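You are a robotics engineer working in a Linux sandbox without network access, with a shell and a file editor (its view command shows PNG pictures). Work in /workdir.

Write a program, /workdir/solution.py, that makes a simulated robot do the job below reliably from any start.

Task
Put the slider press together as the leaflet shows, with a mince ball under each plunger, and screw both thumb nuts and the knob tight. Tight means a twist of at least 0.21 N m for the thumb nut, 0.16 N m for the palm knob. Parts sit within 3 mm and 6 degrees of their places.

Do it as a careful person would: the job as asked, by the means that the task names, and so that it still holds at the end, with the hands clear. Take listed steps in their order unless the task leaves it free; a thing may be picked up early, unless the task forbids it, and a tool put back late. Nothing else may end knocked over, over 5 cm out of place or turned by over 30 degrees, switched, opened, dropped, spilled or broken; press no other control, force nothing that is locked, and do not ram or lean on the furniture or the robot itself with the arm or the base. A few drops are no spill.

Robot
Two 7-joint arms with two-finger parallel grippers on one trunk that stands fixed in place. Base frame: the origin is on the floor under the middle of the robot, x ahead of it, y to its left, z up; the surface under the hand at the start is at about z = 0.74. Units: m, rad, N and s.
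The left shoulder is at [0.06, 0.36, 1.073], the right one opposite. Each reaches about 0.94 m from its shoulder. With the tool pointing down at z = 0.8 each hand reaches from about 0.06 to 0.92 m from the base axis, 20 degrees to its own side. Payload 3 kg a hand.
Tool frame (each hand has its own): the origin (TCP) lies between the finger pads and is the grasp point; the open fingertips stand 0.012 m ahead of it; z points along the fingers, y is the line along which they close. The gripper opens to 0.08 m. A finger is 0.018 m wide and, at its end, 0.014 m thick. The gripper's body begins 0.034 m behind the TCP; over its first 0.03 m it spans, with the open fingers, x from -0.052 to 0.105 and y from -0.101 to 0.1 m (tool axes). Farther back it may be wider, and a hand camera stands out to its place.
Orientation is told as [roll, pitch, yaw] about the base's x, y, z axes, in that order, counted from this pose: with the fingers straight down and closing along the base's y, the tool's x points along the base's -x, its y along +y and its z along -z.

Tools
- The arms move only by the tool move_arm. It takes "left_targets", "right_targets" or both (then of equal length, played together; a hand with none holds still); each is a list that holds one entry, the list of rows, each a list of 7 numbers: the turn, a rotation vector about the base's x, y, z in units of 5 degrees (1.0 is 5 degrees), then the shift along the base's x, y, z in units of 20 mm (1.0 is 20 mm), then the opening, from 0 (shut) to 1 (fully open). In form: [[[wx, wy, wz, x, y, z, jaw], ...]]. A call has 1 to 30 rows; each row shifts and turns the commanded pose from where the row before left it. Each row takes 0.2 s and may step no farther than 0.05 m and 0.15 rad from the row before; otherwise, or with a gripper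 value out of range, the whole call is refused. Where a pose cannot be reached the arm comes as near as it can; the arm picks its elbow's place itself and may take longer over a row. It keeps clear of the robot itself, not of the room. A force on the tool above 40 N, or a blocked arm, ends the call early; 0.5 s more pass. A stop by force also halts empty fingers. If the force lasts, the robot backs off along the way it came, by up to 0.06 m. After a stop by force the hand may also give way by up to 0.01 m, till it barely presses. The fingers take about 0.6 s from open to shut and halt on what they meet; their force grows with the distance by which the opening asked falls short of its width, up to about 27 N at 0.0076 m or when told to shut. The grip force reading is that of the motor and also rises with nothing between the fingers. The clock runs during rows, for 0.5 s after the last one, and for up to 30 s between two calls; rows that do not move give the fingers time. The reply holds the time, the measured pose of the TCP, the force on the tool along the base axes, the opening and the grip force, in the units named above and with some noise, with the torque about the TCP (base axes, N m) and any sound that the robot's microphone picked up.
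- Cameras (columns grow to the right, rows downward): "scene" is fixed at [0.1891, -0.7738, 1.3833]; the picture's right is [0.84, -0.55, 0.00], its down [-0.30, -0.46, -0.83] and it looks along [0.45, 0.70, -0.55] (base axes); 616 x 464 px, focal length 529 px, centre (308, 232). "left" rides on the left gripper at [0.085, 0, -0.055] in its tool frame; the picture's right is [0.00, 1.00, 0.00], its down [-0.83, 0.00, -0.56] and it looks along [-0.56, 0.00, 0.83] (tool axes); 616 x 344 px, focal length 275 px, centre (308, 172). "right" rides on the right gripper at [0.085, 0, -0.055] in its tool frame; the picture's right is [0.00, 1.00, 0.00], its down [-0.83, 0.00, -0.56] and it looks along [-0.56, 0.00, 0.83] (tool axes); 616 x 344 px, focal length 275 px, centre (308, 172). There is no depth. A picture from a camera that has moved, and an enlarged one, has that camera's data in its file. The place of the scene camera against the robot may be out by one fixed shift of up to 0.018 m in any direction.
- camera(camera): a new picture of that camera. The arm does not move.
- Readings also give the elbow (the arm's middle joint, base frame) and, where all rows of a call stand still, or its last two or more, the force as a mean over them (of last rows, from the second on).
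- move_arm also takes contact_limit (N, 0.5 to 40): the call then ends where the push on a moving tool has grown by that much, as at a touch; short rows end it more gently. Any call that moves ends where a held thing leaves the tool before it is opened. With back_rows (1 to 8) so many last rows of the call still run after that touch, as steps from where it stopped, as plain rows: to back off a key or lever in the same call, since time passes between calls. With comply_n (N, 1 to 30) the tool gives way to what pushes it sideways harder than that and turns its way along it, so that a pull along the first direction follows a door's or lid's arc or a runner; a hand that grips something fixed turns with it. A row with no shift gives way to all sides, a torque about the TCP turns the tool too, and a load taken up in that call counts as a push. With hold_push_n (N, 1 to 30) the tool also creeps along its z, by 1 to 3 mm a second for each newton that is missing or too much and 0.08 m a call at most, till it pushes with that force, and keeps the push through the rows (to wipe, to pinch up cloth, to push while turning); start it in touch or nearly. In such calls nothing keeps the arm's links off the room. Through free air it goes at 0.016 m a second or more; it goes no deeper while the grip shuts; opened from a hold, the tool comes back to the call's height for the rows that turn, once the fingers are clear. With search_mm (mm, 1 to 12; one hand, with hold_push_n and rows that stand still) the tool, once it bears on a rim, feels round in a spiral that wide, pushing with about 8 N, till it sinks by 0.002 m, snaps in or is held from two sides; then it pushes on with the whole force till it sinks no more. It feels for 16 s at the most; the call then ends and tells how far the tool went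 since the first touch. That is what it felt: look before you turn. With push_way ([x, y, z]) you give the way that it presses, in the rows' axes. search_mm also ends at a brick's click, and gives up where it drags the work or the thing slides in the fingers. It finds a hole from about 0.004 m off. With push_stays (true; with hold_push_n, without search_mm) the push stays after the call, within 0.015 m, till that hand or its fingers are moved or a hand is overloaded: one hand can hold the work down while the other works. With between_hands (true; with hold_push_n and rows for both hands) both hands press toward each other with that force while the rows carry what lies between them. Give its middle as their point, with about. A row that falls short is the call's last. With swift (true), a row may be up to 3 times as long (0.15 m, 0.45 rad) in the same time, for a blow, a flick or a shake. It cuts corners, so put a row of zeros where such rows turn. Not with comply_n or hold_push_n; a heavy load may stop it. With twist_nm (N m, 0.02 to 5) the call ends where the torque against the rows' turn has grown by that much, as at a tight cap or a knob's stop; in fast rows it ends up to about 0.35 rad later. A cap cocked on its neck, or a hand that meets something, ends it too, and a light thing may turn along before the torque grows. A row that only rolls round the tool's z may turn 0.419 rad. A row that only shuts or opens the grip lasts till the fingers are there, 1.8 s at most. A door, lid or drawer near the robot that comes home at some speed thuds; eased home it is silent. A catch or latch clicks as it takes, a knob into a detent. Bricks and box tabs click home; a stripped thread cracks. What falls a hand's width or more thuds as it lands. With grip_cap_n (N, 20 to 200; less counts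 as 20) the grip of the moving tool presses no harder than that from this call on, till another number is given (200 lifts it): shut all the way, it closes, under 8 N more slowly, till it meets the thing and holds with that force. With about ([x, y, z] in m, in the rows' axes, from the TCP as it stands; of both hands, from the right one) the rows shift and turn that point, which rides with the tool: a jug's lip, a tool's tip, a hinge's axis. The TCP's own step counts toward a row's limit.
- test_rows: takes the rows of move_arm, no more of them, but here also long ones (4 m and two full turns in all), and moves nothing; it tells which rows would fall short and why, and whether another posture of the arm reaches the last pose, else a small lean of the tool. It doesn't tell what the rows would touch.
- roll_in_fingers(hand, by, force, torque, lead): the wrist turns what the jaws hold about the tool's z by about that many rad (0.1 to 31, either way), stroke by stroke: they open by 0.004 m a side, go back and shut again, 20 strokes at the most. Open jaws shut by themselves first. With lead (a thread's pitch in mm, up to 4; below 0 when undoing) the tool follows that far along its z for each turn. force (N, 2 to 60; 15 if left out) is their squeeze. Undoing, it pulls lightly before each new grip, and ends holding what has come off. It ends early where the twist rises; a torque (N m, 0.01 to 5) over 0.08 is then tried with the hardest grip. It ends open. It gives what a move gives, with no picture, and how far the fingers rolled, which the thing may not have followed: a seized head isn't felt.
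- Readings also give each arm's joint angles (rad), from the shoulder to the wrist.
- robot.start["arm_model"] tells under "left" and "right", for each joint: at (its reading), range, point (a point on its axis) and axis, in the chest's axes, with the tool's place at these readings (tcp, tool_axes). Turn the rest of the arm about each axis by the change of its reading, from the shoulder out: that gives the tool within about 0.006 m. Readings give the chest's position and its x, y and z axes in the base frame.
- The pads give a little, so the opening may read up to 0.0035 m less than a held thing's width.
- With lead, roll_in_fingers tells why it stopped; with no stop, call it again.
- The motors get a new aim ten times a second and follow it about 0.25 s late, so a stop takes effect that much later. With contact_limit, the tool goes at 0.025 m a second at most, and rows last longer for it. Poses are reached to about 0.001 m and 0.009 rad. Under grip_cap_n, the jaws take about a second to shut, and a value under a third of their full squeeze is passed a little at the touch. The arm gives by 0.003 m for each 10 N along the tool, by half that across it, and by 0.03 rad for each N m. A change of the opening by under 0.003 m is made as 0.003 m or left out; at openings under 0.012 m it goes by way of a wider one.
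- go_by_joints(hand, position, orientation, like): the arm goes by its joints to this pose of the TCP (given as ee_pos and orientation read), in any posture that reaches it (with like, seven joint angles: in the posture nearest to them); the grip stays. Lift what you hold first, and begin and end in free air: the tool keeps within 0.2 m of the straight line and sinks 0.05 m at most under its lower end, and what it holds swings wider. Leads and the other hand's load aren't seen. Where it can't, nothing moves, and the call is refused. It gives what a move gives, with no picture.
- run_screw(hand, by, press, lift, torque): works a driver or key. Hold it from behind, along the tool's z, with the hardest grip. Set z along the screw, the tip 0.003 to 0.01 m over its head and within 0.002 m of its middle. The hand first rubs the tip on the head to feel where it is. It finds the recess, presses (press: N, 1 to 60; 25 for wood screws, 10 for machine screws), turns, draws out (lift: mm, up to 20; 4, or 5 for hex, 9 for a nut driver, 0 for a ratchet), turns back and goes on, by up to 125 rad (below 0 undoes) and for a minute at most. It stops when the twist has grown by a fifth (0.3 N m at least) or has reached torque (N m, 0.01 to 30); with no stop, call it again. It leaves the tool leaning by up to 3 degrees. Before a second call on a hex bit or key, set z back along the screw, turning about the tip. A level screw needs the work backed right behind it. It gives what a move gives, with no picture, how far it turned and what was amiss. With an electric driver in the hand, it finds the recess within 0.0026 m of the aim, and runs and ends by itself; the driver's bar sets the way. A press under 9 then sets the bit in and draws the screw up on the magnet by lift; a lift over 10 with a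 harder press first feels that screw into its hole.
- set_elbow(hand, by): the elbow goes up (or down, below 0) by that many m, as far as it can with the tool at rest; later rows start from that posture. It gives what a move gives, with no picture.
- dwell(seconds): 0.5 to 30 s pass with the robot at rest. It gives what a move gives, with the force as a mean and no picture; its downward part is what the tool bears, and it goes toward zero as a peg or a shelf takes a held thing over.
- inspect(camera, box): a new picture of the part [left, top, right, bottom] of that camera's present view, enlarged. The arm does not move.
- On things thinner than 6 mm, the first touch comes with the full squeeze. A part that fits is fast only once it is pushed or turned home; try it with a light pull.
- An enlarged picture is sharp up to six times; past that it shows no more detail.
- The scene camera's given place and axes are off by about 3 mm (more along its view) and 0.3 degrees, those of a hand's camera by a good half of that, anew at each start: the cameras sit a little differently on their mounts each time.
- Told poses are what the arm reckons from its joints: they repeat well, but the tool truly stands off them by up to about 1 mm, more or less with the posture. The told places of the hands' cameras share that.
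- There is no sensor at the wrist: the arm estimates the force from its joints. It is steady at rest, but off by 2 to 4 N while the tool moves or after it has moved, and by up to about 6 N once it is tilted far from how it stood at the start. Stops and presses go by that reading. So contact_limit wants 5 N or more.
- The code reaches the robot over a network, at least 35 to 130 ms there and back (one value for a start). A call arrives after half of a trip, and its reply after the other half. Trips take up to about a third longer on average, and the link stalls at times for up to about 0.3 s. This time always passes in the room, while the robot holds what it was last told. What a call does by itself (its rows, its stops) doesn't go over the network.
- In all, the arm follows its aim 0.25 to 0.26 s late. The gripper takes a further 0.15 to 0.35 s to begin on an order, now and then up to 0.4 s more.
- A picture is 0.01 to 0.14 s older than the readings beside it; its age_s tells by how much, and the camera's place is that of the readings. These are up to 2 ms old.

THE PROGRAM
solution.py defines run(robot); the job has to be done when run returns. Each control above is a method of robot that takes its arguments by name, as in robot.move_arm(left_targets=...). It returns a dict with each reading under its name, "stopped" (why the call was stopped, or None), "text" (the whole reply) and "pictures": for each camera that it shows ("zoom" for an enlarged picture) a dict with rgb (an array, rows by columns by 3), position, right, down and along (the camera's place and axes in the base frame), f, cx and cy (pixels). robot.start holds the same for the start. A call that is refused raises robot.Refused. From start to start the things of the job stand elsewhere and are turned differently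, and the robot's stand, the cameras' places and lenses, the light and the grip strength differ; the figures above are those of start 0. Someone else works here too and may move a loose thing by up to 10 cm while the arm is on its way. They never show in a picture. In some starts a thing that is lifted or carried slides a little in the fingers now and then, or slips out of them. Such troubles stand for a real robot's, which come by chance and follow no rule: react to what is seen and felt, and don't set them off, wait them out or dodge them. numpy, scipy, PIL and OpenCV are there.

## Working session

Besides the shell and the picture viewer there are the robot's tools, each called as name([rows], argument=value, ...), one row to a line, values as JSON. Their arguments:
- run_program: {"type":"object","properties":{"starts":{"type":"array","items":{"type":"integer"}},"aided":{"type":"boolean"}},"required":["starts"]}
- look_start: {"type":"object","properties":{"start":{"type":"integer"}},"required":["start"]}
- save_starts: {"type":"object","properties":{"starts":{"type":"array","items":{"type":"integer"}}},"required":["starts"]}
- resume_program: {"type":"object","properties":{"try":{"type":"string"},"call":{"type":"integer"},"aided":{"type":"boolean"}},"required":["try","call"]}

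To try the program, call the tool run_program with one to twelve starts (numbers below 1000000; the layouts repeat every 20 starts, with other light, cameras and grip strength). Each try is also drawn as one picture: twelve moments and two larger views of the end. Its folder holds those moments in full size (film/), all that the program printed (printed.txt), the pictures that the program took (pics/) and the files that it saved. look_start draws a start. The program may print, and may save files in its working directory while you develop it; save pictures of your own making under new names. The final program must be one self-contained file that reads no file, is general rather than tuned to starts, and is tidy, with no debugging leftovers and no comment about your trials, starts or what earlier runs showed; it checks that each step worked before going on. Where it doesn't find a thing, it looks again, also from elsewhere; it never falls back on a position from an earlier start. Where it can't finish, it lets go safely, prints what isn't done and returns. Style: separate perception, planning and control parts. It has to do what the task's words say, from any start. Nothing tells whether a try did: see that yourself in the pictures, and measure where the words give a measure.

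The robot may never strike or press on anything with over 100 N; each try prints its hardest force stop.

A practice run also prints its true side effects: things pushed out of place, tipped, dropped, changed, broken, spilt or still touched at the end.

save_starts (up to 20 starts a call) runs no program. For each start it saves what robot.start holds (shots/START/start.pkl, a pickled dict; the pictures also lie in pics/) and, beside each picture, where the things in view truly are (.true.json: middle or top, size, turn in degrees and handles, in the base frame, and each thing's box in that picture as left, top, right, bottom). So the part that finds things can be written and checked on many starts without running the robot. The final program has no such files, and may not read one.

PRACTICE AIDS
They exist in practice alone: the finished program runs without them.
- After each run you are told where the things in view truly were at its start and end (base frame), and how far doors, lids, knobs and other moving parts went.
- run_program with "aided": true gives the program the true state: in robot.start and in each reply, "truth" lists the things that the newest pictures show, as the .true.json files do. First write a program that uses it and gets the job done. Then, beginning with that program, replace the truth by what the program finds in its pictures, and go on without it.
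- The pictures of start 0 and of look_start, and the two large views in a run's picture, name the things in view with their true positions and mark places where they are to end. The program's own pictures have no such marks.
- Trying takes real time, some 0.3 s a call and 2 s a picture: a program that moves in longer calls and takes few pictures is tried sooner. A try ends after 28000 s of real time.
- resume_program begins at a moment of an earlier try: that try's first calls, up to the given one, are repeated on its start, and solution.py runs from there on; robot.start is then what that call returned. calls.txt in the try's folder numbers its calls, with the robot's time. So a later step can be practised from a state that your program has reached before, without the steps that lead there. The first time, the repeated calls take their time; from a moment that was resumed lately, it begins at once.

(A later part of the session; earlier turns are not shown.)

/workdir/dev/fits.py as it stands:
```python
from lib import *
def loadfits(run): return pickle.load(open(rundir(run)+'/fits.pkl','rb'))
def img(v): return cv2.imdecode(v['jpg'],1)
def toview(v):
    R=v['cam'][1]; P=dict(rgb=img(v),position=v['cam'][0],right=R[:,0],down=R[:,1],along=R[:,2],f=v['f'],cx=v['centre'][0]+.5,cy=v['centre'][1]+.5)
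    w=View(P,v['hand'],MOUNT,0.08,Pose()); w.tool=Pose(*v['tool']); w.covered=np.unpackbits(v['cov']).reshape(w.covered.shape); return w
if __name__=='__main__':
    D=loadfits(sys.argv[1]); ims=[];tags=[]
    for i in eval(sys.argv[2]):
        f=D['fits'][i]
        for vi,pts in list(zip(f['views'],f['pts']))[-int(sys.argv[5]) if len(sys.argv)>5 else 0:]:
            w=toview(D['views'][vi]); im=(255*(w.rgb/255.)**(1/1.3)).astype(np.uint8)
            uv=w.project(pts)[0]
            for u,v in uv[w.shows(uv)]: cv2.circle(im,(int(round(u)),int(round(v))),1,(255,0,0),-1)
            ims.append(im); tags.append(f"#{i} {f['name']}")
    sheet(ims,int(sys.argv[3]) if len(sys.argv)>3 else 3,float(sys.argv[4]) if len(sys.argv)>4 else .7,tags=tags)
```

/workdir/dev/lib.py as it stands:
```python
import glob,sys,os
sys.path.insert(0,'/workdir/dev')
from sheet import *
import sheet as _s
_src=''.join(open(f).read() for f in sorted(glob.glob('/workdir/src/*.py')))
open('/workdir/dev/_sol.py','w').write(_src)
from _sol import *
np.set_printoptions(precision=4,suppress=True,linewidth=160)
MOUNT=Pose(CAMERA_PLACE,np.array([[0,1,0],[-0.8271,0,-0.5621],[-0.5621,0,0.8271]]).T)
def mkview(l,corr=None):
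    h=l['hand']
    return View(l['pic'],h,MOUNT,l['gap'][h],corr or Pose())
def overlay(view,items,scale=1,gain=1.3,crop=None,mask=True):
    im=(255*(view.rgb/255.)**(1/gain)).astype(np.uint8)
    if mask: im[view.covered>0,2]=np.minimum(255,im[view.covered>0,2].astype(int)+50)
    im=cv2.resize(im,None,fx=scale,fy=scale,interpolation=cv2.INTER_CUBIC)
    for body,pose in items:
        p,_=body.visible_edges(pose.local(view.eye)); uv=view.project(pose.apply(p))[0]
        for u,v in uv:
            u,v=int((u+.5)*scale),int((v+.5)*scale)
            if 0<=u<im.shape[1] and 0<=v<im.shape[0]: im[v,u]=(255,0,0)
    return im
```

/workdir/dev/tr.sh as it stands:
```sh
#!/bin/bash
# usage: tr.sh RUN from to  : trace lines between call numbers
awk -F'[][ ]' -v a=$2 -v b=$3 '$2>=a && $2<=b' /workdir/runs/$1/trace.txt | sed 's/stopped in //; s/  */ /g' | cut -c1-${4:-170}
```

```bash
cd /workdir; cat dev/trace.py; cat src/30_parts.py; sed -n 1,75p src/62_choosing.py
```

```text
# ---- dev tracing (not part of the final program) ----
import pickle, traceback, re, time
np.set_printoptions(precision=1, suppress=True, linewidth=200)
_T = dict(n=0, clock=0, views=[], fits=[], truth={}, surveys=[])
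_log = open('trace.txt', 'w')
def T(*a): print('[%d %.0f]' % (_T['n'], _T['clock']), *a, file=_log, flush=True)
def _mm(v): return np.asarray(v) / MM
def _sh(t): return t.kind.name.split()[-1]
_call = Link.call
def _spy_call(self, name, **k):
    r = _call(self, name, **k); _T['n'] += 1; _T['clock'] = r.get('clock', _T['clock'])
    _T['text'] = ' | '.join(l for l in r['text'].split('\n') if not re.match(r'(left|right)_|chest|clock|stopped', l))[:300]
    if r.get('truth'): _T['truth'] = r['truth']
    if 'left_elbow' in r: _T['ey'] = max(_T.get('ey', 0), r['left_elbow'][1])
    h = k.get('hand') or ('left' if 'left_targets' in k else 'right')
    heard = [l for l in r['text'].split('\n') if l.startswith('heard')]
    why = re.sub(r'; the commanded pose.*', '', r.get('stopped') or '').replace('the force on the tool changed by as much as was asked', 'TOUCH')
    if name == 'move_arm' and (why or heard or 'contact_limit' in k or (len(k[h + '_targets'][0]) == 1 and not any(k[h + '_targets'][0][0][:6]))) or name in ('roll_in_fingers', 'dwell', 'set_elbow'):
        T('   ', name[:4], h[0], _mm(r[h + '_ee_pos']) - [0, 0, 740], 'F', np.array(r[h + '_ft_force']), 'Tz%.2f' % r[h + '_ft_torque'][2], 'gap%.1f gf%.0f' % (r[h + '_finger_gap'] / MM, r[h + '_grasp_force']), why, *heard,
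          *[l for l in r['text'].split('\n') if l.startswith(('fingers', 'strokes'))])
    if name == 'test_rows' and 'every row is in reach' not in r['text']: T('    TEST', r['text'][:400].replace('\n', ' | '))
    return r
Link.call = _spy_call
_fb = fit_body
def fit_body(views, body, pose, *a, **k):
    f = _fb(views, body, pose, *a, **k); f.dbg = (views, body, pose); return f
def _note(tag, f, name, pose=None):
    if not _T.get('on') or not f.dbg[0]: return
    views, body, start = f.dbg; pose = pose or f.pose; Rt = views[-1].tool.R
    T('    fit#%d' % len(_T['fits']), tag, name, 'sup%.2f n%d' % (f.support, f.count), 'd', _mm((pose.p - start.p) @ Rt), 'rot', rotvec_of(shortest_turn(start.axis, pose.axis) if 'spring' in name else pose.R @ start.R.T) @ Rt / DEG)
    _T['fits'].append(dict(name=tag + ' ' + name, call=_T['n'], start=(start.p, start.R), end=(pose.p, pose.R), views=[_keep(v) for v in views],
                           pts=[(lambda p: p[v.unhidden(p)])(pose.apply(body.visible_edges(pose.local(v.eye))[0])).astype(np.float32) for v in views]))
def replace(o, _r=replace, **k):
    n = _r(o, **k)
    if hasattr(o, 'dbg'): n.dbg = o.dbg
    return n
_fp, _fh, _fl = fit_part, fit_held, fit_landmark
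def fit_part(v, t, *a, **k): f = _fp(v, t, *a, **k); _note('part', f, _sh(t)); return f
def fit_held(v, kind, *a, **k): f = _fh(v, kind, *a, **k); _note('held', f, kind.name.split()[-1], v.tool @ f.pose); return f
def fit_landmark(*a, **k): f = _fl(*a, **k); _note('mark', f, ''); return f
def _pack(v): return dict(jpg=cv2.imencode('.jpg', v.rgb, [cv2.IMWRITE_JPEG_QUALITY, 95])[1], cam=(v.camera.p, v.camera.R), f=v.f, centre=v.centre, tool=(v.tool.p, v.tool.R), hand=v.hand, cov=np.packbits(v.covered), call=_T['n'])
def _keep(v):
    for i, (r, _) in enumerate(_T['views']):
        if r is v.rgb: return i
    _T['views'].append((v.rgb, _pack(v)))
    return len(_T['views']) - 1
def _wrap(cls, name, before=None, after=None):
    old = getattr(cls, name) if cls else globals()[name]
    def new(*a, **k):
        if before: before(*a, **k)
        r = old(*a, **k)
        if after: after(r, *a, **k)
        return r
    setattr(cls, name, new) if cls else globals().update({name: new})
def _sv(s, arms, room, done, *a, **k):
    _T['on'] = True
    miss = {q.name.split()[-1]: n - sum(t.kind is q for t in s.loose + s.fitted()) for q, n in PARTS.items()}
    T('SURVEY base', _mm(s.base.p), '%.1f' % (s.base.yaw / DEG), 'missing', {a: b for a, b in miss.items() if b}, [(_sh(t), _mm(t.middle), round(t.pose.tilt / DEG)) for t in s.loose if t.pose.tilt > .1])
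    _T['surveys'].append(dict(views=[_pack(v) for v in _T['sweep']], truth=_T['sweep_truth'], done=[(p.kind.name, p.x) for p in done], loose=[(t.kind.name, t.pose.p, t.pose.R) for t in s.loose], base=(s.base.p, s.base.R)))
_wrap(None, 'survey', lambda *a, **k: _T.update(on=False, sweep_truth=[]), _sv)
_wrap(None, 'sweep', None, lambda r, *a, **k: _T.update(sweep=r))
_wrap(Arm, 'glance', None, lambda r, *a: _T.get('on') or _T['sweep_truth'].extend(_T['truth']))
def _true(name, p):
    c = [t for t in _T['truth'] if t['name'].split()[-1] == name.split()[-1]]
    if not c: return ''
    t = min(c, key=lambda t: np.linalg.norm(t['centre'] - p)); return 'true-%s tilt%s' % (_mm(t['centre'] - p), t['tilt'])
_wrap(Handler, 'take', lambda h, w: T('TAKE', _sh(w.thing), w.reach.hand, _mm(w.pose.p), 'yaw%.0f lean%.0f' % (tool_yaw(w.grasp) / DEG, lean_of(w.grasp) / DEG)))
_wrap(Handler, 'insert', lambda h, arm, p: T('INSERT', _sh(p), p.x))
_wrap(Handler, 'put_down', lambda h, arm, p: T('PUTDOWN', _sh(arm.load), p and _mm(p.p)))
_wrap(Handler, 'seated', None, lambda r, h, arm, p, t: T('    SEATED' if r else '    ASTRAY', _sh(p), _mm(h.scene.base.local(t.middle) - [p.x, 0, p.foot + p.kind.height / 2]), 'tilt%.1f' % (t.pose.tilt / DEG), _true(p.kind.name, Thing(p.kind, p.pose(h.scene.base)).middle)))
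_wrap(Arm, 'arrived', None, lambda r, a, end, stopped: r or stopped or T('    SHORT', a.hand, _mm(a.reckoned.p - end.p), 'q', np.array(a.reading('joint angles')), _T['text']))
_wrap(Load, 'follow', None, lambda r, l, f: r and T('    SLID', _mm(l.grip.p), 'tilt%.1f' % (180 - l.grip.tilt / DEG)))
_wrap(Arm, 'line_up', lambda *a, **k: _T.update(n0=_T['n']), lambda r, a, pose, **k: T('    lineup', _T['n'] - _T['n0'], _mm(a.tool.p - pose.p), rotvec_of(a.tool.R @ pose.R.T) / DEG, 'yaw%.0f' % (tool_yaw(pose) / DEG)))
_wrap(Arm, 'feel_down', lambda a, *x, **k: _T.update(p0=a.tool.p), lambda r, a, *x, **k: T('    feel short%.1f drift' % (r / MM), _mm(a.tool.p - _T['p0'])))
_wrap(Arm, 'keep_elbow_up', lambda a: (lambda o: o > 0.03 and T('    elbow out', _mm(a.reading('elbow')), '%.3f' % o))((np.array(a.reading('elbow')) - a.reach.shoulder) @ (a.reach.side * np.cross(UP, heading(a.reach.bearing(a.reach.wrist(a.tool)))))))
_init = Mishap.__init__
def _mis(self, *a): T('MISHAP', *a); _init(self, *a)
Mishap.__init__ = _mis
_run = run
def run(robot):
    try: _run(robot)
    except Exception: T(traceback.format_exc()); print('CRASH', traceback.format_exc()[-300:])
    finally:
        T('END elbow', _T.get('ey')); pickle.dump(dict(views=[v for _, v in _T['views']], fits=_T['fits'], surveys=_T['surveys']), open('fits.pkl', 'wb'))


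@dataclass(eq=False)
class Kind:
    """A kind of part. The fingers take it where it is width wide, the TCP hold above its foot."""
    name: str
    body: Body
    height: float
    width: float = 0.0
    hold: float = 0.0
    round: bool = False


@dataclass(eq=False)
class Thing:
    kind: Kind
    pose: Pose

    @property
    def middle(self):
        return self.pose.apply(self.kind.height / 2 * UP)

    def cloud(self):
        return self.pose.apply(self.kind.body.cloud)


def part(name, shape, width, hold):
    return Kind(name, alone(shape), shape.bounds()[1, 2], width * MM, hold * MM, round=True)


TABLE_Z = 0.74
BASE_TOP = 18 * MM
SEAT_PITCH = 80 * MM
POST_X = 135 * MM
BAR_FOOT = 116 * MM

SEAT = Lathe([(23.1, 0), (26.3, 0), (26.3, 2.5), (25.8, 3), (23.9, 3), (23.1, 2.2), (23.1, 0)],
             creases=(2, 3, 4, 5), rim=False)
POST = Lathe([(0, 0), (5, 0), (5, 119), (4, 120), (4, 136.2), (3.2, 137), (0, 137)], creases=(4, 5))
STUD = rod(4, 12)
BASE = Kind("base", Body([(Slab(320, 100, 16), (0, 0, 0))]
                         + [(SEAT, (k * SEAT_PITCH, 0, BASE_TOP)) for k in (-1, 0, 1)]
                         + [(POST, (k * POST_X, 0, BASE_TOP)) for k in (-1, 1)]), 155 * MM)
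POSTS = Body(BASE.body.members[-2:])
DISC = part("lifter disc", width=52.6, hold=16.5, shape=Lathe(
    [(0, 0), (22.3, 0), (22.3, 3), (26.3, 3), (26.3, 11), (25.3, 12), (0, 12)], creases=(3, 4, 5)))
RING = part("mould ring", width=60, hold=58, shape=Lathe(
    [(27, 0), (30, 0), (30, 66), (27, 66), (27, 0)], creases=(1, 2, 3)))
BALL = part("mince ball", width=41, hold=27, shape=Lathe(
    [(20.5 * np.sin(a), 20.5 - 20.5 * np.cos(a)) for a in np.linspace(0, np.pi, 25)], smooth=range(25)))
PLUNGER = part("plunger", width=18, hold=34, shape=Lathe(
    [(0, 0), (25, 0), (26, 1), (26, 11), (25, 12), (9, 12), (9, 40), (8, 41), (0, 41)], creases=(2, 3, 4, 6, 7)))
SPRING = part("spring", width=24, hold=99, shape=Coil(
    9.7, 3.9, [(0, 2.8), (0.25, 3.2), (1, 6.4), (9, 91.6), (9.75, 94.8), (10, 95.2)]))
BAR = Kind("press bar", Body([(Slab(310, 36, 14, holes=(-135, 135), hole_radius=9), (0, 0, 0)),
                              (STUD, (0, 0, 14 * MM))]), 14 * MM, width=36 * MM, hold=14.5 * MM)
BUSH = part("guide bush", width=28, hold=25, shape=Lathe(
    [(5.4, 0), (7.4, 0), (8.4, 1), (8.4, 12), (13.3, 12), (14, 12.7), (14, 20.3), (13.3, 21), (6.2, 21),
     (5.4, 20.2), (5.4, 0)], creases=(2, 5, 6, 7, 8, 9)))
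NUT = part("thumb nut", width=31.3, hold=16, shape=Lathe(
    [(4.2, 0), (10, 0), (10, 5), (14.9, 5), (15.7, 5.8), (15.7, 16.2), (14.9, 17), (5, 17), (4.2, 16.2), (4.2, 0)],
    creases=(1, 4, 5, 6, 7, 8)))
KNOB = part("palm knob", width=44, hold=33, shape=Lathe(
    [(0, 0), (12, 0), (12, 13), (22, 25), (22, 36), (20.8, 38.4), (18.3, 40.2), (12, 42.6), (0, 44)],
    creases=(1,), smooth=range(3, 8)))

PARTS = {DISC: 3, RING: 3, BALL: 3, PLUNGER: 3, SPRING: 2, BAR: 1, BUSH: 2, NUT: 2, KNOB: 1}

PLATE = Kind("plate", alone(Lathe([(0, 0), (65, 0), (96, 12), (96, 14), (80, 10), (65, 5), (0, 5)])), 14 * MM)
STAND = Kind("peg stand", Body([(Slab(130, 44, 8), (0, 0, 0))]
                               + [(rod(7, 32), (k * 40 * MM, 0, 8 * MM)) for k in (-1, 1)]), 40 * MM)
LEAFLET_WIDTH, LEAFLET_BACK, LEAFLET_HEIGHT = 0.42, 0.15, 0.265
CAMERA_PLACE = np.array([0.085, 0.0, -0.055])


def rest_height(point, props):
    """The height of what a thing at this point stands on."""
    for prop in props:
        x, y, _ = prop.pose.local(point)
        if prop.kind is STAND and abs(x) < 0.068 and abs(y) < 0.025:
            return TABLE_Z + 8 * MM
        if prop.kind is PLATE and np.hypot(x, y) < 0.095:
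            return TABLE_Z + np.interp(np.hypot(x, y), [0.065, 0.095], [5 * MM, 14 * MM])
    return TABLE_Z


def finger_hulls(gap):
    """Convex pieces, in the tool's frame, that together cover the fingers with a small margin."""
    pad = box_corners(np.array([[-11, -2, -8], [11, 16.5, 14]]))
    shank = np.vstack([box_corners(np.array([[-12, 8, -9], [12, 18, -5]])),
                       box_corners(np.array([[-13, 14, -36], [13, 30, -26]]))])
    return [(piece * MM + [0, gap / 2, 0]) * [1, side, 1] for piece in (pad, shank) for side in (1, -1)]


# ======================================================================================
# Planning: where the parts go, which hand takes which, and what has to be moved first
# ======================================================================================

@dataclass(eq=False)
class Place:
    """Where a part belongs on the base. The heights are those of the part's foot.

    It ends at foot, first meets its guide at mouth, and is lowered to stop, or till the TCP is
    at floor.
    """
    kind: Kind
    x: float
    foot: float
    mouth: float
    stop: float
    floor: float

    def pose(self, base, height=None, spin=0.0):
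        return base @ upright(self.x, 0, self.foot if height is None else height, spin)

    def release_height(self, grip):
        return max(self.stop, self.floor - grip.inverse().p[2])


def leaflet_steps():
    """The leaflet's steps in their order, each with its places."""
    seats, posts = [k * SEAT_PITCH for k in (0, -1, 1)], [-POST_X, POST_X]
    steps = [(DISC, seats, 18, 21, 17, 0), (RING, seats, 18, 30, 17, 0), (BALL, seats, 30, 84, 0, 98.5),
             (PLUNGER, seats, 70.5, 84, 71.5, 0), (SPRING, posts, 18, 155, 18, 124),
             (BAR, [0], 116, 155, 116.5, 0), (BUSH, posts, 117.5, 155, 132, 0),
             (NUT, posts, 138.5, 155, 146, 0), (KNOB, [0], 129.5, 141.5, 135, 0)]
    return [[Place(kind, x, *(np.array(heights) * MM)) for x in xs] for kind, xs, *heights in steps]


def spins_of(kind):
    """The turns about its axis that make no difference to a part."""
    return np.arange(-180, 180, 7.5 if kind.round else 180) * DEG


def opening_to_take(kind):
    return min(kind.width + 0.014, FULL_OPENING)


def opening_to_leave(kind):
    return kind.width + 0.008


def holds(thing):
    """Groups of the tool's poses on a thing, the plainest first, each with the thing's pose.

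    Within a group the thing sits alike in the fingers.
    """
    kind, pose = thing.kind, thing.pose
    if pose.tilt < 45 * DEG:
        for lean in np.array([0, -15, 15, -30, 30]) * DEG:
            point = (kind.hold + 0.004 * abs(np.sin(lean))) * UP
            yield pose, [pose @ Pose(point, tool_axes(spin, lean)) for spin in spins_of(kind)]
        return
    ends = [pose, pose @ Pose(kind.height * UP, turn([np.pi, 0, 0]))]
    yaws = [np.arctan2(end.axis[1], end.axis[0]) for end in ends]
    for end, yaw in zip(ends, yaws):
        lean = 45 * DEG - np.arcsin(end.axis[2])
        yield end, [Pose(end.apply((kind.height - 0.011) * UP) + 0.0055 * UP, tool_axes(yaw, lean))]
    yield pose, [Pose(thing.middle + 0.004 * UP, tool_axes(yaw)) for yaw in yaws]


def rest_poses(thing, xy):
    """Poses in which the thing could be left on the table: upright, or lying as it does."""
    kind, pose = thing.kind, thing.pose
    for turned in np.array([0] if kind.round else [0, 30, -30, 60, -60, 90]) * DEG:
        yield upright(*xy, TABLE_Z, pose.yaw + turned)
    for yaw in np.arange(0, 180, 30) * DEG if pose.tilt > 45 * DEG else ():
```

```bash
cd /workdir; dev/tr.sh 016_start0 0 72 170 | head -50; python3 dev/fits.py 16:0 "[15,39,46,49]" 3 0.6 4; ls runs/016_start0
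```

```text
[21 562] elbow out [ -70.9 -349. 1372. ] 0.043
[22 563] set_ r [ 379. -500.9 360.1] F [ 0.5 0.8 -1.5] Tz-0.07 gap79.7 gf0 
[22 563] SURVEY base [582.1 -89.5 740. ] -89.6 missing {} []
[22 563] TAKE bush left [430.8 212.3 740. ] yaw-22 lean0
[25 571] fit#0 part bush sup0.82 n263 d [0.9 1.2 0.2] rot [0. 0. 0.]
[27 574] move l [430.2 215.3 25.2] F [ 0.8 -0.5 -0.2] Tz-0.10 gap41.9 gf0 
[27 574] feel short0.2 drift [ 0.6 -0.5 -19.6]
[28 574] fit#1 part bush sup0.84 n543 d [-0.4 0. 0.5] rot [0. 0. 0.]
[29 576] move l [430.1 215.4 25. ] F [ 0.7 -0.4 -0.1] Tz-0.11 gap26.9 gf27 
[30 576] fit#2 held bush sup0.88 n184 d [ 0. -0.3 0. ] rot [0. 0. 0.]
[30 576] fit#3 held bush sup0.89 n184 d [0. 0. 0.] rot [ 0. -0. -0.]
[31 578] INSERT bush -0.135
[36 582] fit#4 mark sup0.54 n172 d [-0.7 -0.6 0.5] rot [0. 0. 0.]
[37 582] fit#5 held bush sup0.86 n184 d [0. 0. 0.] rot [-0.3 -0. -0. ]
[39 585] lineup 2 [-0.4 0.2 5.8] [ 0.3 -0.1 0.3] yaw-29
[40 587] move l [580.9 46.4 156.6] F [ 0.6 -1.6 -1.3] Tz-0.03 gap26.9 gf27 
[40 587] feel short-0.4 drift [ 0. -0.4 -32.2]
[41 588] move l [580.9 46.4 156.7] F [ 0.4 -1.8 -0.9] Tz-0.05 gap35.8 gf0 
[42 589] SEATED bush [ 0.1 -0.3 14.1] tilt0.3 true-[-0.4 1.4 9.5] tilt1
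[42 589] TAKE bush right [ 469.1 -262.3 740. ] yaw7 lean0
[46 597] fit#6 part bush sup0.84 n266 d [-0.3 -0. 0.6] rot [0. 0. 0.]
[48 600] move r [ 469.2 -261.6 24.9] F [1.1 0.6 2.1] Tz0.13 gap41.9 gf0 
[48 600] feel short-0.0 drift [ -0.5 -0.5 -19.8]
[49 600] fit#7 part bush sup0.83 n545 d [-0.2 0.1 0.4] rot [0. 0. 0.]
[50 601] move r [ 469.2 -261.7 24.9] F [1.1 0.6 2.1] Tz0.12 gap26.9 gf27 
[51 601] fit#8 held bush sup0.87 n186 d [0. 0.4 0. ] rot [-0.1 0. -0. ]
[51 601] fit#9 held bush sup0.88 n186 d [-0. 0. -0.] rot [-0.1 0. -0. ]
[52 603] INSERT bush 0.135
[57 607] fit#10 mark sup0.54 n172 d [-0.6 1.2 0.8] rot [0. 0. 0.]
[58 607] fit#11 held bush sup0.84 n186 d [ 0. -0. 0.] rot [-0.1 0. 0. ]
[61 611] lineup 3 [-0.3 0.1 3.2] [0.1 0.4 0.2] yaw16
[62 613] move r [ 583.1 -223.3 156.9] F [-0.3 2.6 -0.3] Tz0.12 gap26.9 gf27 
[62 613] feel short-0.4 drift [ -0.1 -0.3 -29.6]
[63 614] move r [ 583.1 -223.3 156.8] F [-0.3 2.6 0.1] Tz0.10 gap35.8 gf0 
[64 615] SEATED bush [ 0.2 -0.5 14.1] tilt0.4 true-[0.4 1. 2.4] tilt0
[65 618] elbow out [ -67.9 -343.8 1373. ] 0.036
[66 619] set_ r [ 381.7 -497.7 359.7] F [0.5 2. 0.3] Tz0.04 gap35.8 gf0 
[68 623] elbow out [ 245.1 261. 1323.8] 0.035
calls.txt
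film
film.png
fits.pkl
pics
printed.txt
solution.py
trace.txt
```

View /workdir/v/a.png

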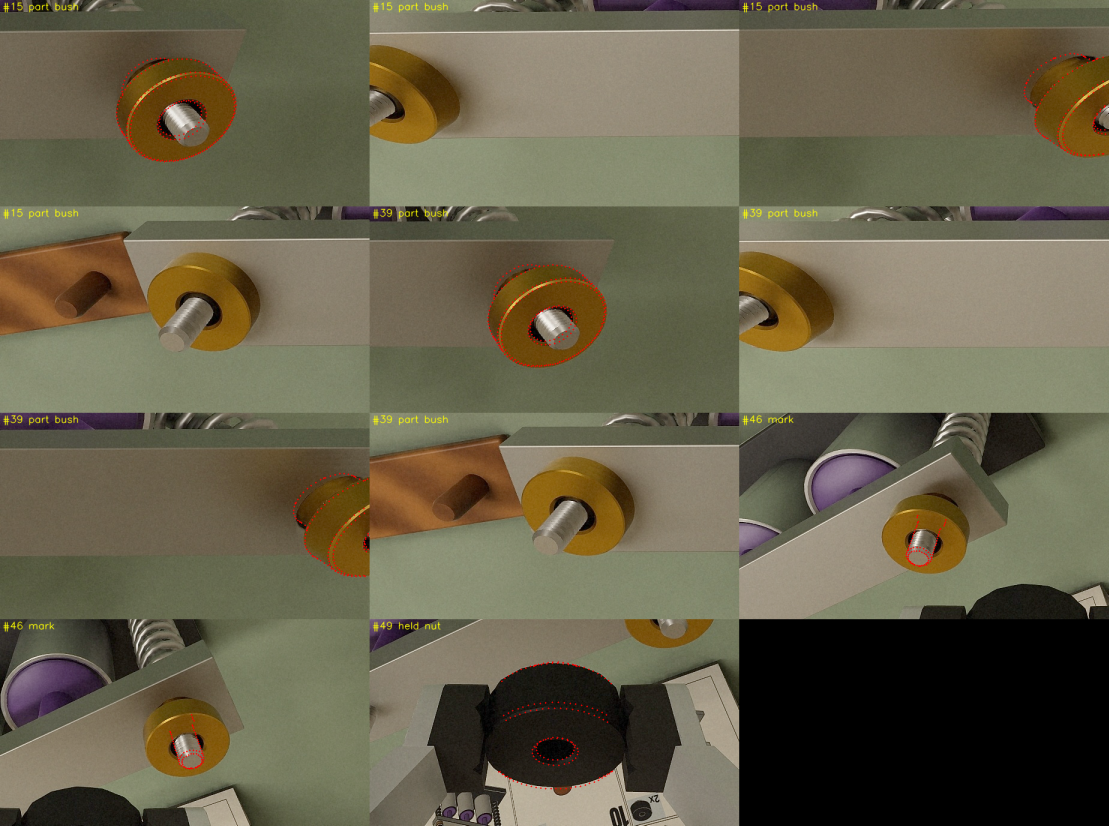

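```bash
cd /workdir; for r in 006 007 008 009 010 011 012 013 014 015; do for d in runs/${r}_start*; do [ -f $d/trace.txt ] && awk '/INSERT bush/{p=1} /TAKE|MISHAP|PUTDOWN/{p=0} p&&/feel short|SEATED|ASTRAY|INSERT/{print}' $d/trace.txt | head -12 | sed "s|^|$(basename $d) |" | cut -c1-140; done; done | head -50; cat runs/013_start0/printed.txt runs/014_start0/printed.txt 2>/dev/null| cut -c1-200 | head -70
```

```text
011_start0 [471 586] INSERT bush -0.135
011_start0 [481 596]     feel short12.1 drift [  0.1  -0.1 -30.2]
011_start0 [492 606]     feel short12.1 drift [  0.1   0.1 -32.3]
011_start0 [496 612]     feel short12.2 drift [ -0.5  -0.4 -35.4]
011_start0 [501 618]     feel short7.2 drift [  0.7   0.2 -40.8]
011_start0 [506 624]     feel short7.3 drift [  0.4   0.2 -39.9]
011_start0 [510 630]     feel short7.6 drift [ -0.2   0.5 -42.1]
011_start0 [555 692] INSERT bush -0.135
011_start0 [564 701]     feel short6.8 drift [  0.    0.2 -38.8]
011_start0 [612 760] INSERT bush -0.135
011_start0 [621 769]     feel short-0.0 drift [  0.4   0.  -45.1]
011_start0 [624 772]     SEATED bush [-0.6 -0.5 -1.6] tilt1.6 true-[-112.1 -313.3 -117.1] tilt0
011_start1 [614 812] INSERT bush -0.135
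011_start1 [624 822]     feel short11.4 drift [ -0.4  -0.8 -34.5]
011_start1 [636 834]     feel short11.8 drift [  0.8  -0.2 -28.8]
011_start1 [641 840]     feel short12.0 drift [  0.3  -0.6 -33.9]
011_start1 [645 846]     feel short16.3 drift [  0.6  -0.6 -31.1]
011_start1 [651 852]     feel short11.7 drift [  0.1  -0.7 -31.5]
011_start1 [655 858]     feel short11.8 drift [  0.4   0.2 -35.8]
011_start1 [698 917] INSERT bush -0.135
011_start1 [706 926]     feel short11.3 drift [  0.2  -0.2 -36.5]
011_start1 [715 934]     feel short11.2 drift [ -0.1  -0.6 -36.8]
011_start1 [719 940]     feel short11.8 drift [ -0.6  -0.2 -36.5]
011_start1 [727 948]     feel short11.4 drift [  0.5  -0.1 -28.3]
012_start0 [445 548] INSERT bush -0.135
012_start0 [453 558]     feel short7.4 drift [  0.3  -0.8 -40. ]
012_start0 [498 613] INSERT bush -0.135
012_start0 [565 695] INSERT bush -0.135
012_start0 [573 704]     feel short-0.9 drift [ -0.2   0.3 -48.4]
012_start0 [576 706]     SEATED bush [-0.7 -0.7 -1.4] tilt2.3 true-[-112.  -334.6 -117.2] tilt0
012_start0 [588 722] INSERT bush 0.135
012_start0 [599 733]     feel short20.2 drift [  0.6   0.6 -21.2]
012_start0 [610 743]     feel short20.6 drift [  0.7   0.  -23. ]
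012_start0 [615 749]     feel short20.1 drift [  0.2  -0.2 -27. ]
012_start0 [621 755]     feel short21.0 drift [  0.5   0.3 -22.5]
012_start0 [628 763]     feel short19.2 drift [  0.3   0.5 -22.3]
012_start13 [474 621] INSERT bush -0.135
012_start13 [484 635]     feel short9.1 drift [ -0.   -0.7 -34.6]
012_start13 [495 646]     feel short12.0 drift [  0.7  -0.3 -33. ]
012_start13 [499 652]     feel short11.8 drift [ -0.5   0.2 -35.6]
012_start13 [505 659]     feel short11.2 drift [  0.4   0.2 -32.4]
012_start13 [510 665]     feel short11.2 drift [  0.5  -0.8 -34.7]
012_start13 [517 674]     feel short11.2 drift [  0.3   0.7 -30.6]
012_start13 [583 763] INSERT bush -0.135
012_start13 [591 775]     feel short12.5 drift [ -0.7  -0.5 -35.4]
012_start13 [600 784]     feel short13.2 drift [  0.   -0.2 -34.6]
012_start13 [605 790]     feel short11.9 drift [ -0.7   0.3 -35.5]
012_start13 [612 798]     feel short11.3 drift [  0.9  -0.1 -30.4]
start left t 554.7 p [0.5826, 0.0475, 0.9296] o [-0.004, -0.004, -0.513] F [-0.5, -0.4, -0.7] T [0.24, -0.28, -0.1] gap 0.0269 gf 26.3
0 [582.   47.1 158.3] [-0.2, -1.3, -0.6] [0.4, -0.06, -0.19]
1 [582.3  46.9 156.9] [0.5, -1.3, -0.9] [0.31, -0.04, -0.19]
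2 [582.1  47.  155.9] [0.6, -1.1, -0.5] [0.27, -0.08, -0.2]
3 [582.2  47.2 154.6] [0.3, -0.8, -0.4] [0.23, -0.13, -0.21]
4 [582.1  47.  153.5] [-0.2, -0.5, 0.4] [0.24, -0.15, -0.27]
5 [582.   47.  153.5] [-0.3, -0.6, 2.7] [0.28, -0.13, -0.25]
6 [582.2  46.9 153.5] [-1.6, 0.5, 6.7] [0.27, -0.12, -0.24]
7 [582.7  46.8 152.1] [-0.1, -0.7, 5.8] [0.31, 0.04, -0.28]
8 [582.8  46.5 151.1] [-0.5, -0.8, 6.2] [0.34, 0.1, -0.28]
9 [582.7  46.5 150.6] [0.8, -1.3, 7.0] [0.28, 0.09, -0.35]
10 [582.7  46.5 150.6] [0.0, -0.7, 9.8] [0.28, 0.11, -0.34]
11 [582.7  46.4 150.6] [-0.7, -0.2, 11.6] [0.29, 0.13, -0.32]
open left t 576.2 p [0.5828, 0.0466, 0.8904] o [-0.002, -0.009, -0.513] F [0.97, -1.23, 0.61] T [0.27, 0.1, -0.35] gap 0.0365 gf 0.1
0 [582.3  46.9 153.2] [0.6, -1.3, -1.1] 
1 [582.3  46.9 153.2] [0.4, -1.1, 1.6] 
2 [582.4  46.9 153.2] [-0.2, -0.5, 3.6] 
3 [582.6  46.7 151.7] [0.2, -0.8, 4.3] [('plunger', 71, 112, 0), ('plunger', 71, 112, 0), ('plunger', 71, 112, 0), ('bar', 116, 142, 0), ('spring', 18, 116, 0), ('spring', 18, 116, 0), ('bush', 127, 1
4 [582.7  46.5 150.7] [-0.5, -0.5, 4.7] 
5 [582.6  46.5 150.5] [0.2, -1.3, 6.7] 
6 [582.7  46.5 150.5] [-0.5, -0.9, 8.8] 
7 [582.7  46.5 150.5] [-1.3, -0.3, 10.7] [('plunger', 71, 112, 0), ('plunger', 71, 112, 0), ('plunger', 71, 112, 0), ('bar', 116, 142, 0), ('spring', 18, 116, 0), ('spring', 18, 116, 0), ('bush', 125,
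8 [582.9  46.1 149.7] [-0.9, -0.6, 11.8] 
9 [582.9  46.1 148. ] [-0.6, -0.5, 12.3] 
10 [582.9  46.1 147.7] [-2.3, -1.0, 14.8] 
11 [583.1  46.  147.4] [-3.0, -0.6, 16.2] [('plunger', 71, 112, 0), ('plunger', 71, 112, 0), ('plunger', 71, 112, 0), ('bar', 116, 142, 0), ('spring', 18, 116, 0), ('spring', 18, 116, 0), ('bush', 122
12 [583.2  45.9 147.1] [-3.2, -0.5, 16.4] 
13 [583.7  45.9 145.2] [-2.6, -1.3, 15.7] 
14 [583.7  45.8 144.8] [-1.1, -1.7, 18.2] 
15 [583.5  45.9 144.1] [-2.3, -1.1, 19.8] [('plunger', 71, 112, 0), ('plunger', 71, 112, 0), ('plunger', 71, 112, 0), ('bar', 116, 142, 0), ('spring', 18, 116, 0), ('spring', 18, 116, 0), ('bush', 121
16 [583.5  45.9 144.1] [-2.6, -0.9, 20.8] 
STOP left stopped in row 3 (left hand): the force on the tool passed its limit at 40 N (the readings are from after the stop); the commanded pose is now the measured one
17 [583.7  45.7 142.1] [1.1, -1.6, 0.2] 
18 [583.7  45.7 142.1] [0.4, -0.9, 2.6] 
19 [583.7  45.7 142.1] [-1.5, 0.1, 7.1] [('plunger', 71, 112, 0), ('plunger', 71, 112, 0), ('plunger', 71, 112, 0), ('bar', 116, 142, 0), ('spring', 18, 116, 0), ('spring', 18, 116, 0), ('bush', 121, 
20 [583.7  45.6 142.1] [-2.2, 0.6, 8.9] 
21 [583.7  45.6 142.1] [-2.8, 1.0, 11.0] 
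open left t 590.6 p [0.5837, 0.0457, 0.8822] o [0.0, -0.011, -0.515] F [0.37, -0.99, 0.89] T [0.3, -0.25, -0.11] gap 0.0358 gf 0.1
[('plunger', 71, 112, 0), ('plunger', 71, 112, 0), ('plunger', 71, 112, 0), ('bar', 116, 142, 0), ('spring', 18, 116, 0), ('spring', 18, 116, 0), ('bush', 121, 146, 6)]
```

```bash
cd /workdir; dev/tr.sh 016_start0 300 470 170 | grep -v -E "fit#|elbow|set_" | head -80
```

```text
[300 892] lineup 5 [-0.2 0.6 0.3] [-0.3 0.2 -0. ] yaw-29
[301 894] move l [582.3 48.1 171.6] F [ 0.6 -0.3 -0.6] Tz-0.16 gap31.4 gf27 row 3 (left hand): TOUCH
[301 894] feel short10.4 drift [ 0.8 -0.3 -1.9]
[303 895] SLID [ 1.3 -0.2 16.5] tilt5.1
[306 897] lineup 2 [-0.5 0.2 5.7] [ 0.1 -0. 0. ] yaw-29
[307 899] move l [581. 45.1 171.5] F [ 0.8 0.1 -0.7] Tz-0.07 gap31.4 gf27 row 4 (left hand): TOUCH
[307 899] feel short10.5 drift [ 0.1 -0.2 -7.2]
[308 900] MISHAP the thumb nut does not go into its place
[309 901] PUTDOWN nut [530. 110. 740.]
[315 910] move l [530.8 111.4 17.2] F [ 0.2 -1.8 0.7] Tz-0.20 gap31.4 gf27 row 7 (left hand): TOUCH
[315 910] feel short3.2 drift [ 0.8 0.2 -14.8]
[316 911] move l [530. 111.7 17. ] F [ 0.6 -1.7 0.5] Tz-0.21 gap39.0 gf0 
[340 938] SURVEY base [582.5 -89.4 738. ] -89.5 missing {} []
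[340 938] TAKE nut left [530.8 107. 740. ] yaw-45 lean15
[345 949] move l [529.7 111.7 18.2] F [-0.2 -0.1 2. ] Tz0.02 gap44.8 gf0 
[345 949] feel short-0.1 drift [ -0.2 0.1 -18.6]
[348 951] lineup 2 [ 0.4 0.4 -0.1] [0.1 0.1 0.4] yaw-45
[349 952] move l [530.4 110.6 16.4] F [-0.1 -1. 0.9] Tz-0.14 gap30.4 gf27 
[351 953] INSERT nut -0.135
[360 961] lineup 3 [-0.3 0.3 4. ] [-0. -0. 0.3] yaw-29
[361 962] move l [581. 47.4 170.2] F [-0.5 -1.1 1.5] Tz-0.23 gap30.4 gf28 row 4 (left hand): TOUCH
[361 962] feel short8.6 drift [ 0.3 0.3 -7.4]
[369 968] lineup 1 [0.3 0.4 7.9] [ 0.2 -0. 0. ] yaw-29
[370 969] move l [581. 47.3 169.9] F [ 0.4 -1.2 0.6] Tz-0.15 gap30.4 gf27 row 4 (left hand): TOUCH
[370 969] feel short8.2 drift [ -0.1 -0.2 -11.7]
[373 972] lineup 1 [ 0.1 -0.1 8.6] [-0.2 0.2 0.1] yaw-29
[374 973] move l [581.7 46.4 170.6] F [ 0.1 -0.2 0.9] Tz-0.04 gap30.4 gf27 row 4 (left hand): TOUCH
[374 973] feel short9.4 drift [ -0.5 0.2 -11.2]
[379 977] lineup 3 [0.2 0.2 4.9] [ 0. -0.5 -0.4] yaw-29
[380 979] move l [579.9 47.1 162.8] F [-0.4 -0.6 1.5] Tz-0.05 gap30.4 gf27 row 4 (left hand): TOUCH
[380 979] feel short1.5 drift [ -0.3 0.1 -15.4]
[381 981] move l [579.9 47.1 162.8] F [-0.5 -0.5 1.5] Tz-0.07 gap39.4 gf0 
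[382 982] lineup 1 [ 0.2 -0.1 0.2] [0. 0.1 0.1] yaw-30
[383 1051] roll l [580.2 47.3 158.5] F [ 0.2 -1.5 -0.1] Tz-0.09 gap47.7 gf0 fingers rolled: 19.548 strokes: 7
[384 1115] roll l [579.7 47.3 156.6] F [ 0. -1.2 0. ] Tz-0.22 gap47.7 gf0 fingers rolled: 15.708 strokes: 6
[385 1167] roll l [580.3 45.9 155.9] F [ 0.5 -1.5 0.5] Tz-0.25 gap48.0 gf0 the twist at the wrist rose to the torque asked for fingers rolled: 6.161 strokes: 6
[386 1168] move l [580.3 46. 155.9] F [ 0.6 -1.7 0.5] Tz-0.26 gap39.0 gf0 
[388 1169] ASTRAY nut [-2.2 -1.1 3.1] tilt1.8 true-[-1.2 2.4 1.6] tilt0
[388 1169] TAKE nut right [378.5 25.5 740. ] yaw52 lean0
[395 1183] move r [376.7 26.2 18.8] F [0.5 2.7 2.2] Tz0.00 gap44.8 gf0 
[395 1183] feel short1.3 drift [ 0.2 0.1 -17.7]
[398 1184] lineup 2 [ 0. -0.6 -0. ] [0.1 0.1 0. ] yaw52
[399 1186] move r [376.7 26.9 16.2] F [ 0.3 -0.7 1.6] Tz-0.22 gap31.4 gf27 
[401 1188] INSERT nut 0.135
[410 1196] lineup 3 [-0.4 0.1 3.9] [ 0.2 -0.2 0.1] yaw16
[411 1198] move r [ 583.6 -223.9 170. ] F [ 0.8 -0.8 1.7] Tz0.03 gap31.4 gf27 row 4 (right hand): TOUCH
[411 1198] feel short9.3 drift [ 0. -0.2 -6.6]
[419 1203] lineup 1 [0.3 0.4 8.7] [-0.3 0.2 -0.3] yaw16
[420 1205] move r [ 583.6 -223.2 169.5] F [-0.8 1.6 1.2] Tz0.00 gap31.4 gf27 row 5 (right hand): TOUCH
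[420 1205] feel short8.1 drift [ -0.1 0. -12.6]
[424 1208] lineup 2 [ 0.3 -0.1 6.1] [-0.2 0.1 0.1] yaw16
[425 1210] move r [ 585.5 -223.5 170.6] F [1. 0. 1.4] Tz-0.14 gap31.4 gf26 row 4 (right hand): TOUCH
[425 1210] feel short9.4 drift [ 0.1 0.2 -8.7]
[428 1212] lineup 1 [-0. -0.2 8.4] [ 0.2 -0.2 0.2] yaw16
[429 1214] move r [ 582.9 -223.6 162.1] F [0.7 0.3 1.2] Tz-0.04 gap31.4 gf27 row 5 (right hand): TOUCH
[429 1214] feel short1.3 drift [ 0. -0.1 -19.1]
[430 1215] move r [ 582.2 -223.2 162.3] F [1.9 0.6 0.1] Tz-0.06 gap39.0 gf0 
[431 1216] lineup 1 [-0.4 0.1 0.3] [ 0.2 0. -0.5] yaw16
[432 1282] roll r [ 583.9 -223.4 159.6] F [ 0.8 1. -0.5] Tz-0.04 gap48.3 gf0 fingers rolled: 17.453 strokes: 7
[433 1346] roll r [ 583.7 -223. 157.1] F [-0.5 0.9 0. ] Tz-0.15 gap48.6 gf0 fingers rolled: 15.708 strokes: 6
[434 1383] roll r [ 583.7 -223.5 156. ] F [0.6 0.1 0.1] Tz-0.14 gap47.0 gf0 the twist at the wrist rose to the torque asked for fingers rolled: 4.992 strokes: 4
[435 1384] move r [ 583.7 -223.5 156. ] F [0.6 0.1 0.1] Tz-0.13 gap39.0 gf0 
[437 1385] ASTRAY nut [ 1. -1.9 2.6] tilt1.4 true-[0. 0.8 1.5] tilt0
[437 1385] TAKE knob right [ 414. -235.4 740. ] yaw22 lean0
[442 1392] move r [ 414.6 -235.9 30.4] F [-0.9 0.5 0.2] Tz-0.28 gap58.2 gf0 
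[442 1392] feel short-0.1 drift [ -0.4 -0.4 -34. ]
[444 1394] move r [ 414.7 -235.8 30.5] F [-0.8 0.5 0.2] Tz-0.28 gap42.2 gf28 
[446 1396] INSERT knob 0
[453 1402] lineup 1 [-0.3 0.2 8.2] [-0.2 -0. -0.1] yaw31
[454 1404] move r [582.6 -88.1 168.2] F [ 0.7 -0.4 1. ] Tz-0.23 gap42.2 gf27 row 4 (right hand): TOUCH
[454 1404] feel short2.7 drift [ 0.3 0.1 -15. ]
[461 1408] SLID [-2.5 0.3 33.2] tilt2.9
[463 1410] lineup 1 [0.1 0.1 8. ] [-0. -0.4 0.4] yaw31
[464 1411] move r [582.7 -88.2 168. ] F [1. 0. 2.2] Tz-0.04 gap42.2 gf27 
[464 1411] feel short1.0 drift [ 0.2 0. -16.5]
[465 1412] move r [582.5 -88.2 166.3] F [ 1.3 -0.4 -1.2] Tz0.03 gap52.2 gf0 
[466 1413] lineup 1 [-0.2 0. -0.8] [-0.1 0. -0. ] yaw31
[467 1479] roll r [582.9 -88.2 163.1] F [1.7 1. 0.6] Tz-0.02 gap64.3 gf0 fingers rolled: 17.628 strokes: 7
[468 1545] roll r [583.1 -88. 160.5] F [-0.3 1.4 -0.2] Tz0.00 gap64.3 gf0 fingers rolled: 15.708 strokes: 6
[469 1582] roll r [582.9 -88. 160. ] F [-0.9 -0.2 0. ] Tz-0.03 gap64.3 gf0 the twist at the wrist rose to the torque asked for fingers rolled: 4.084 strokes: 4
```

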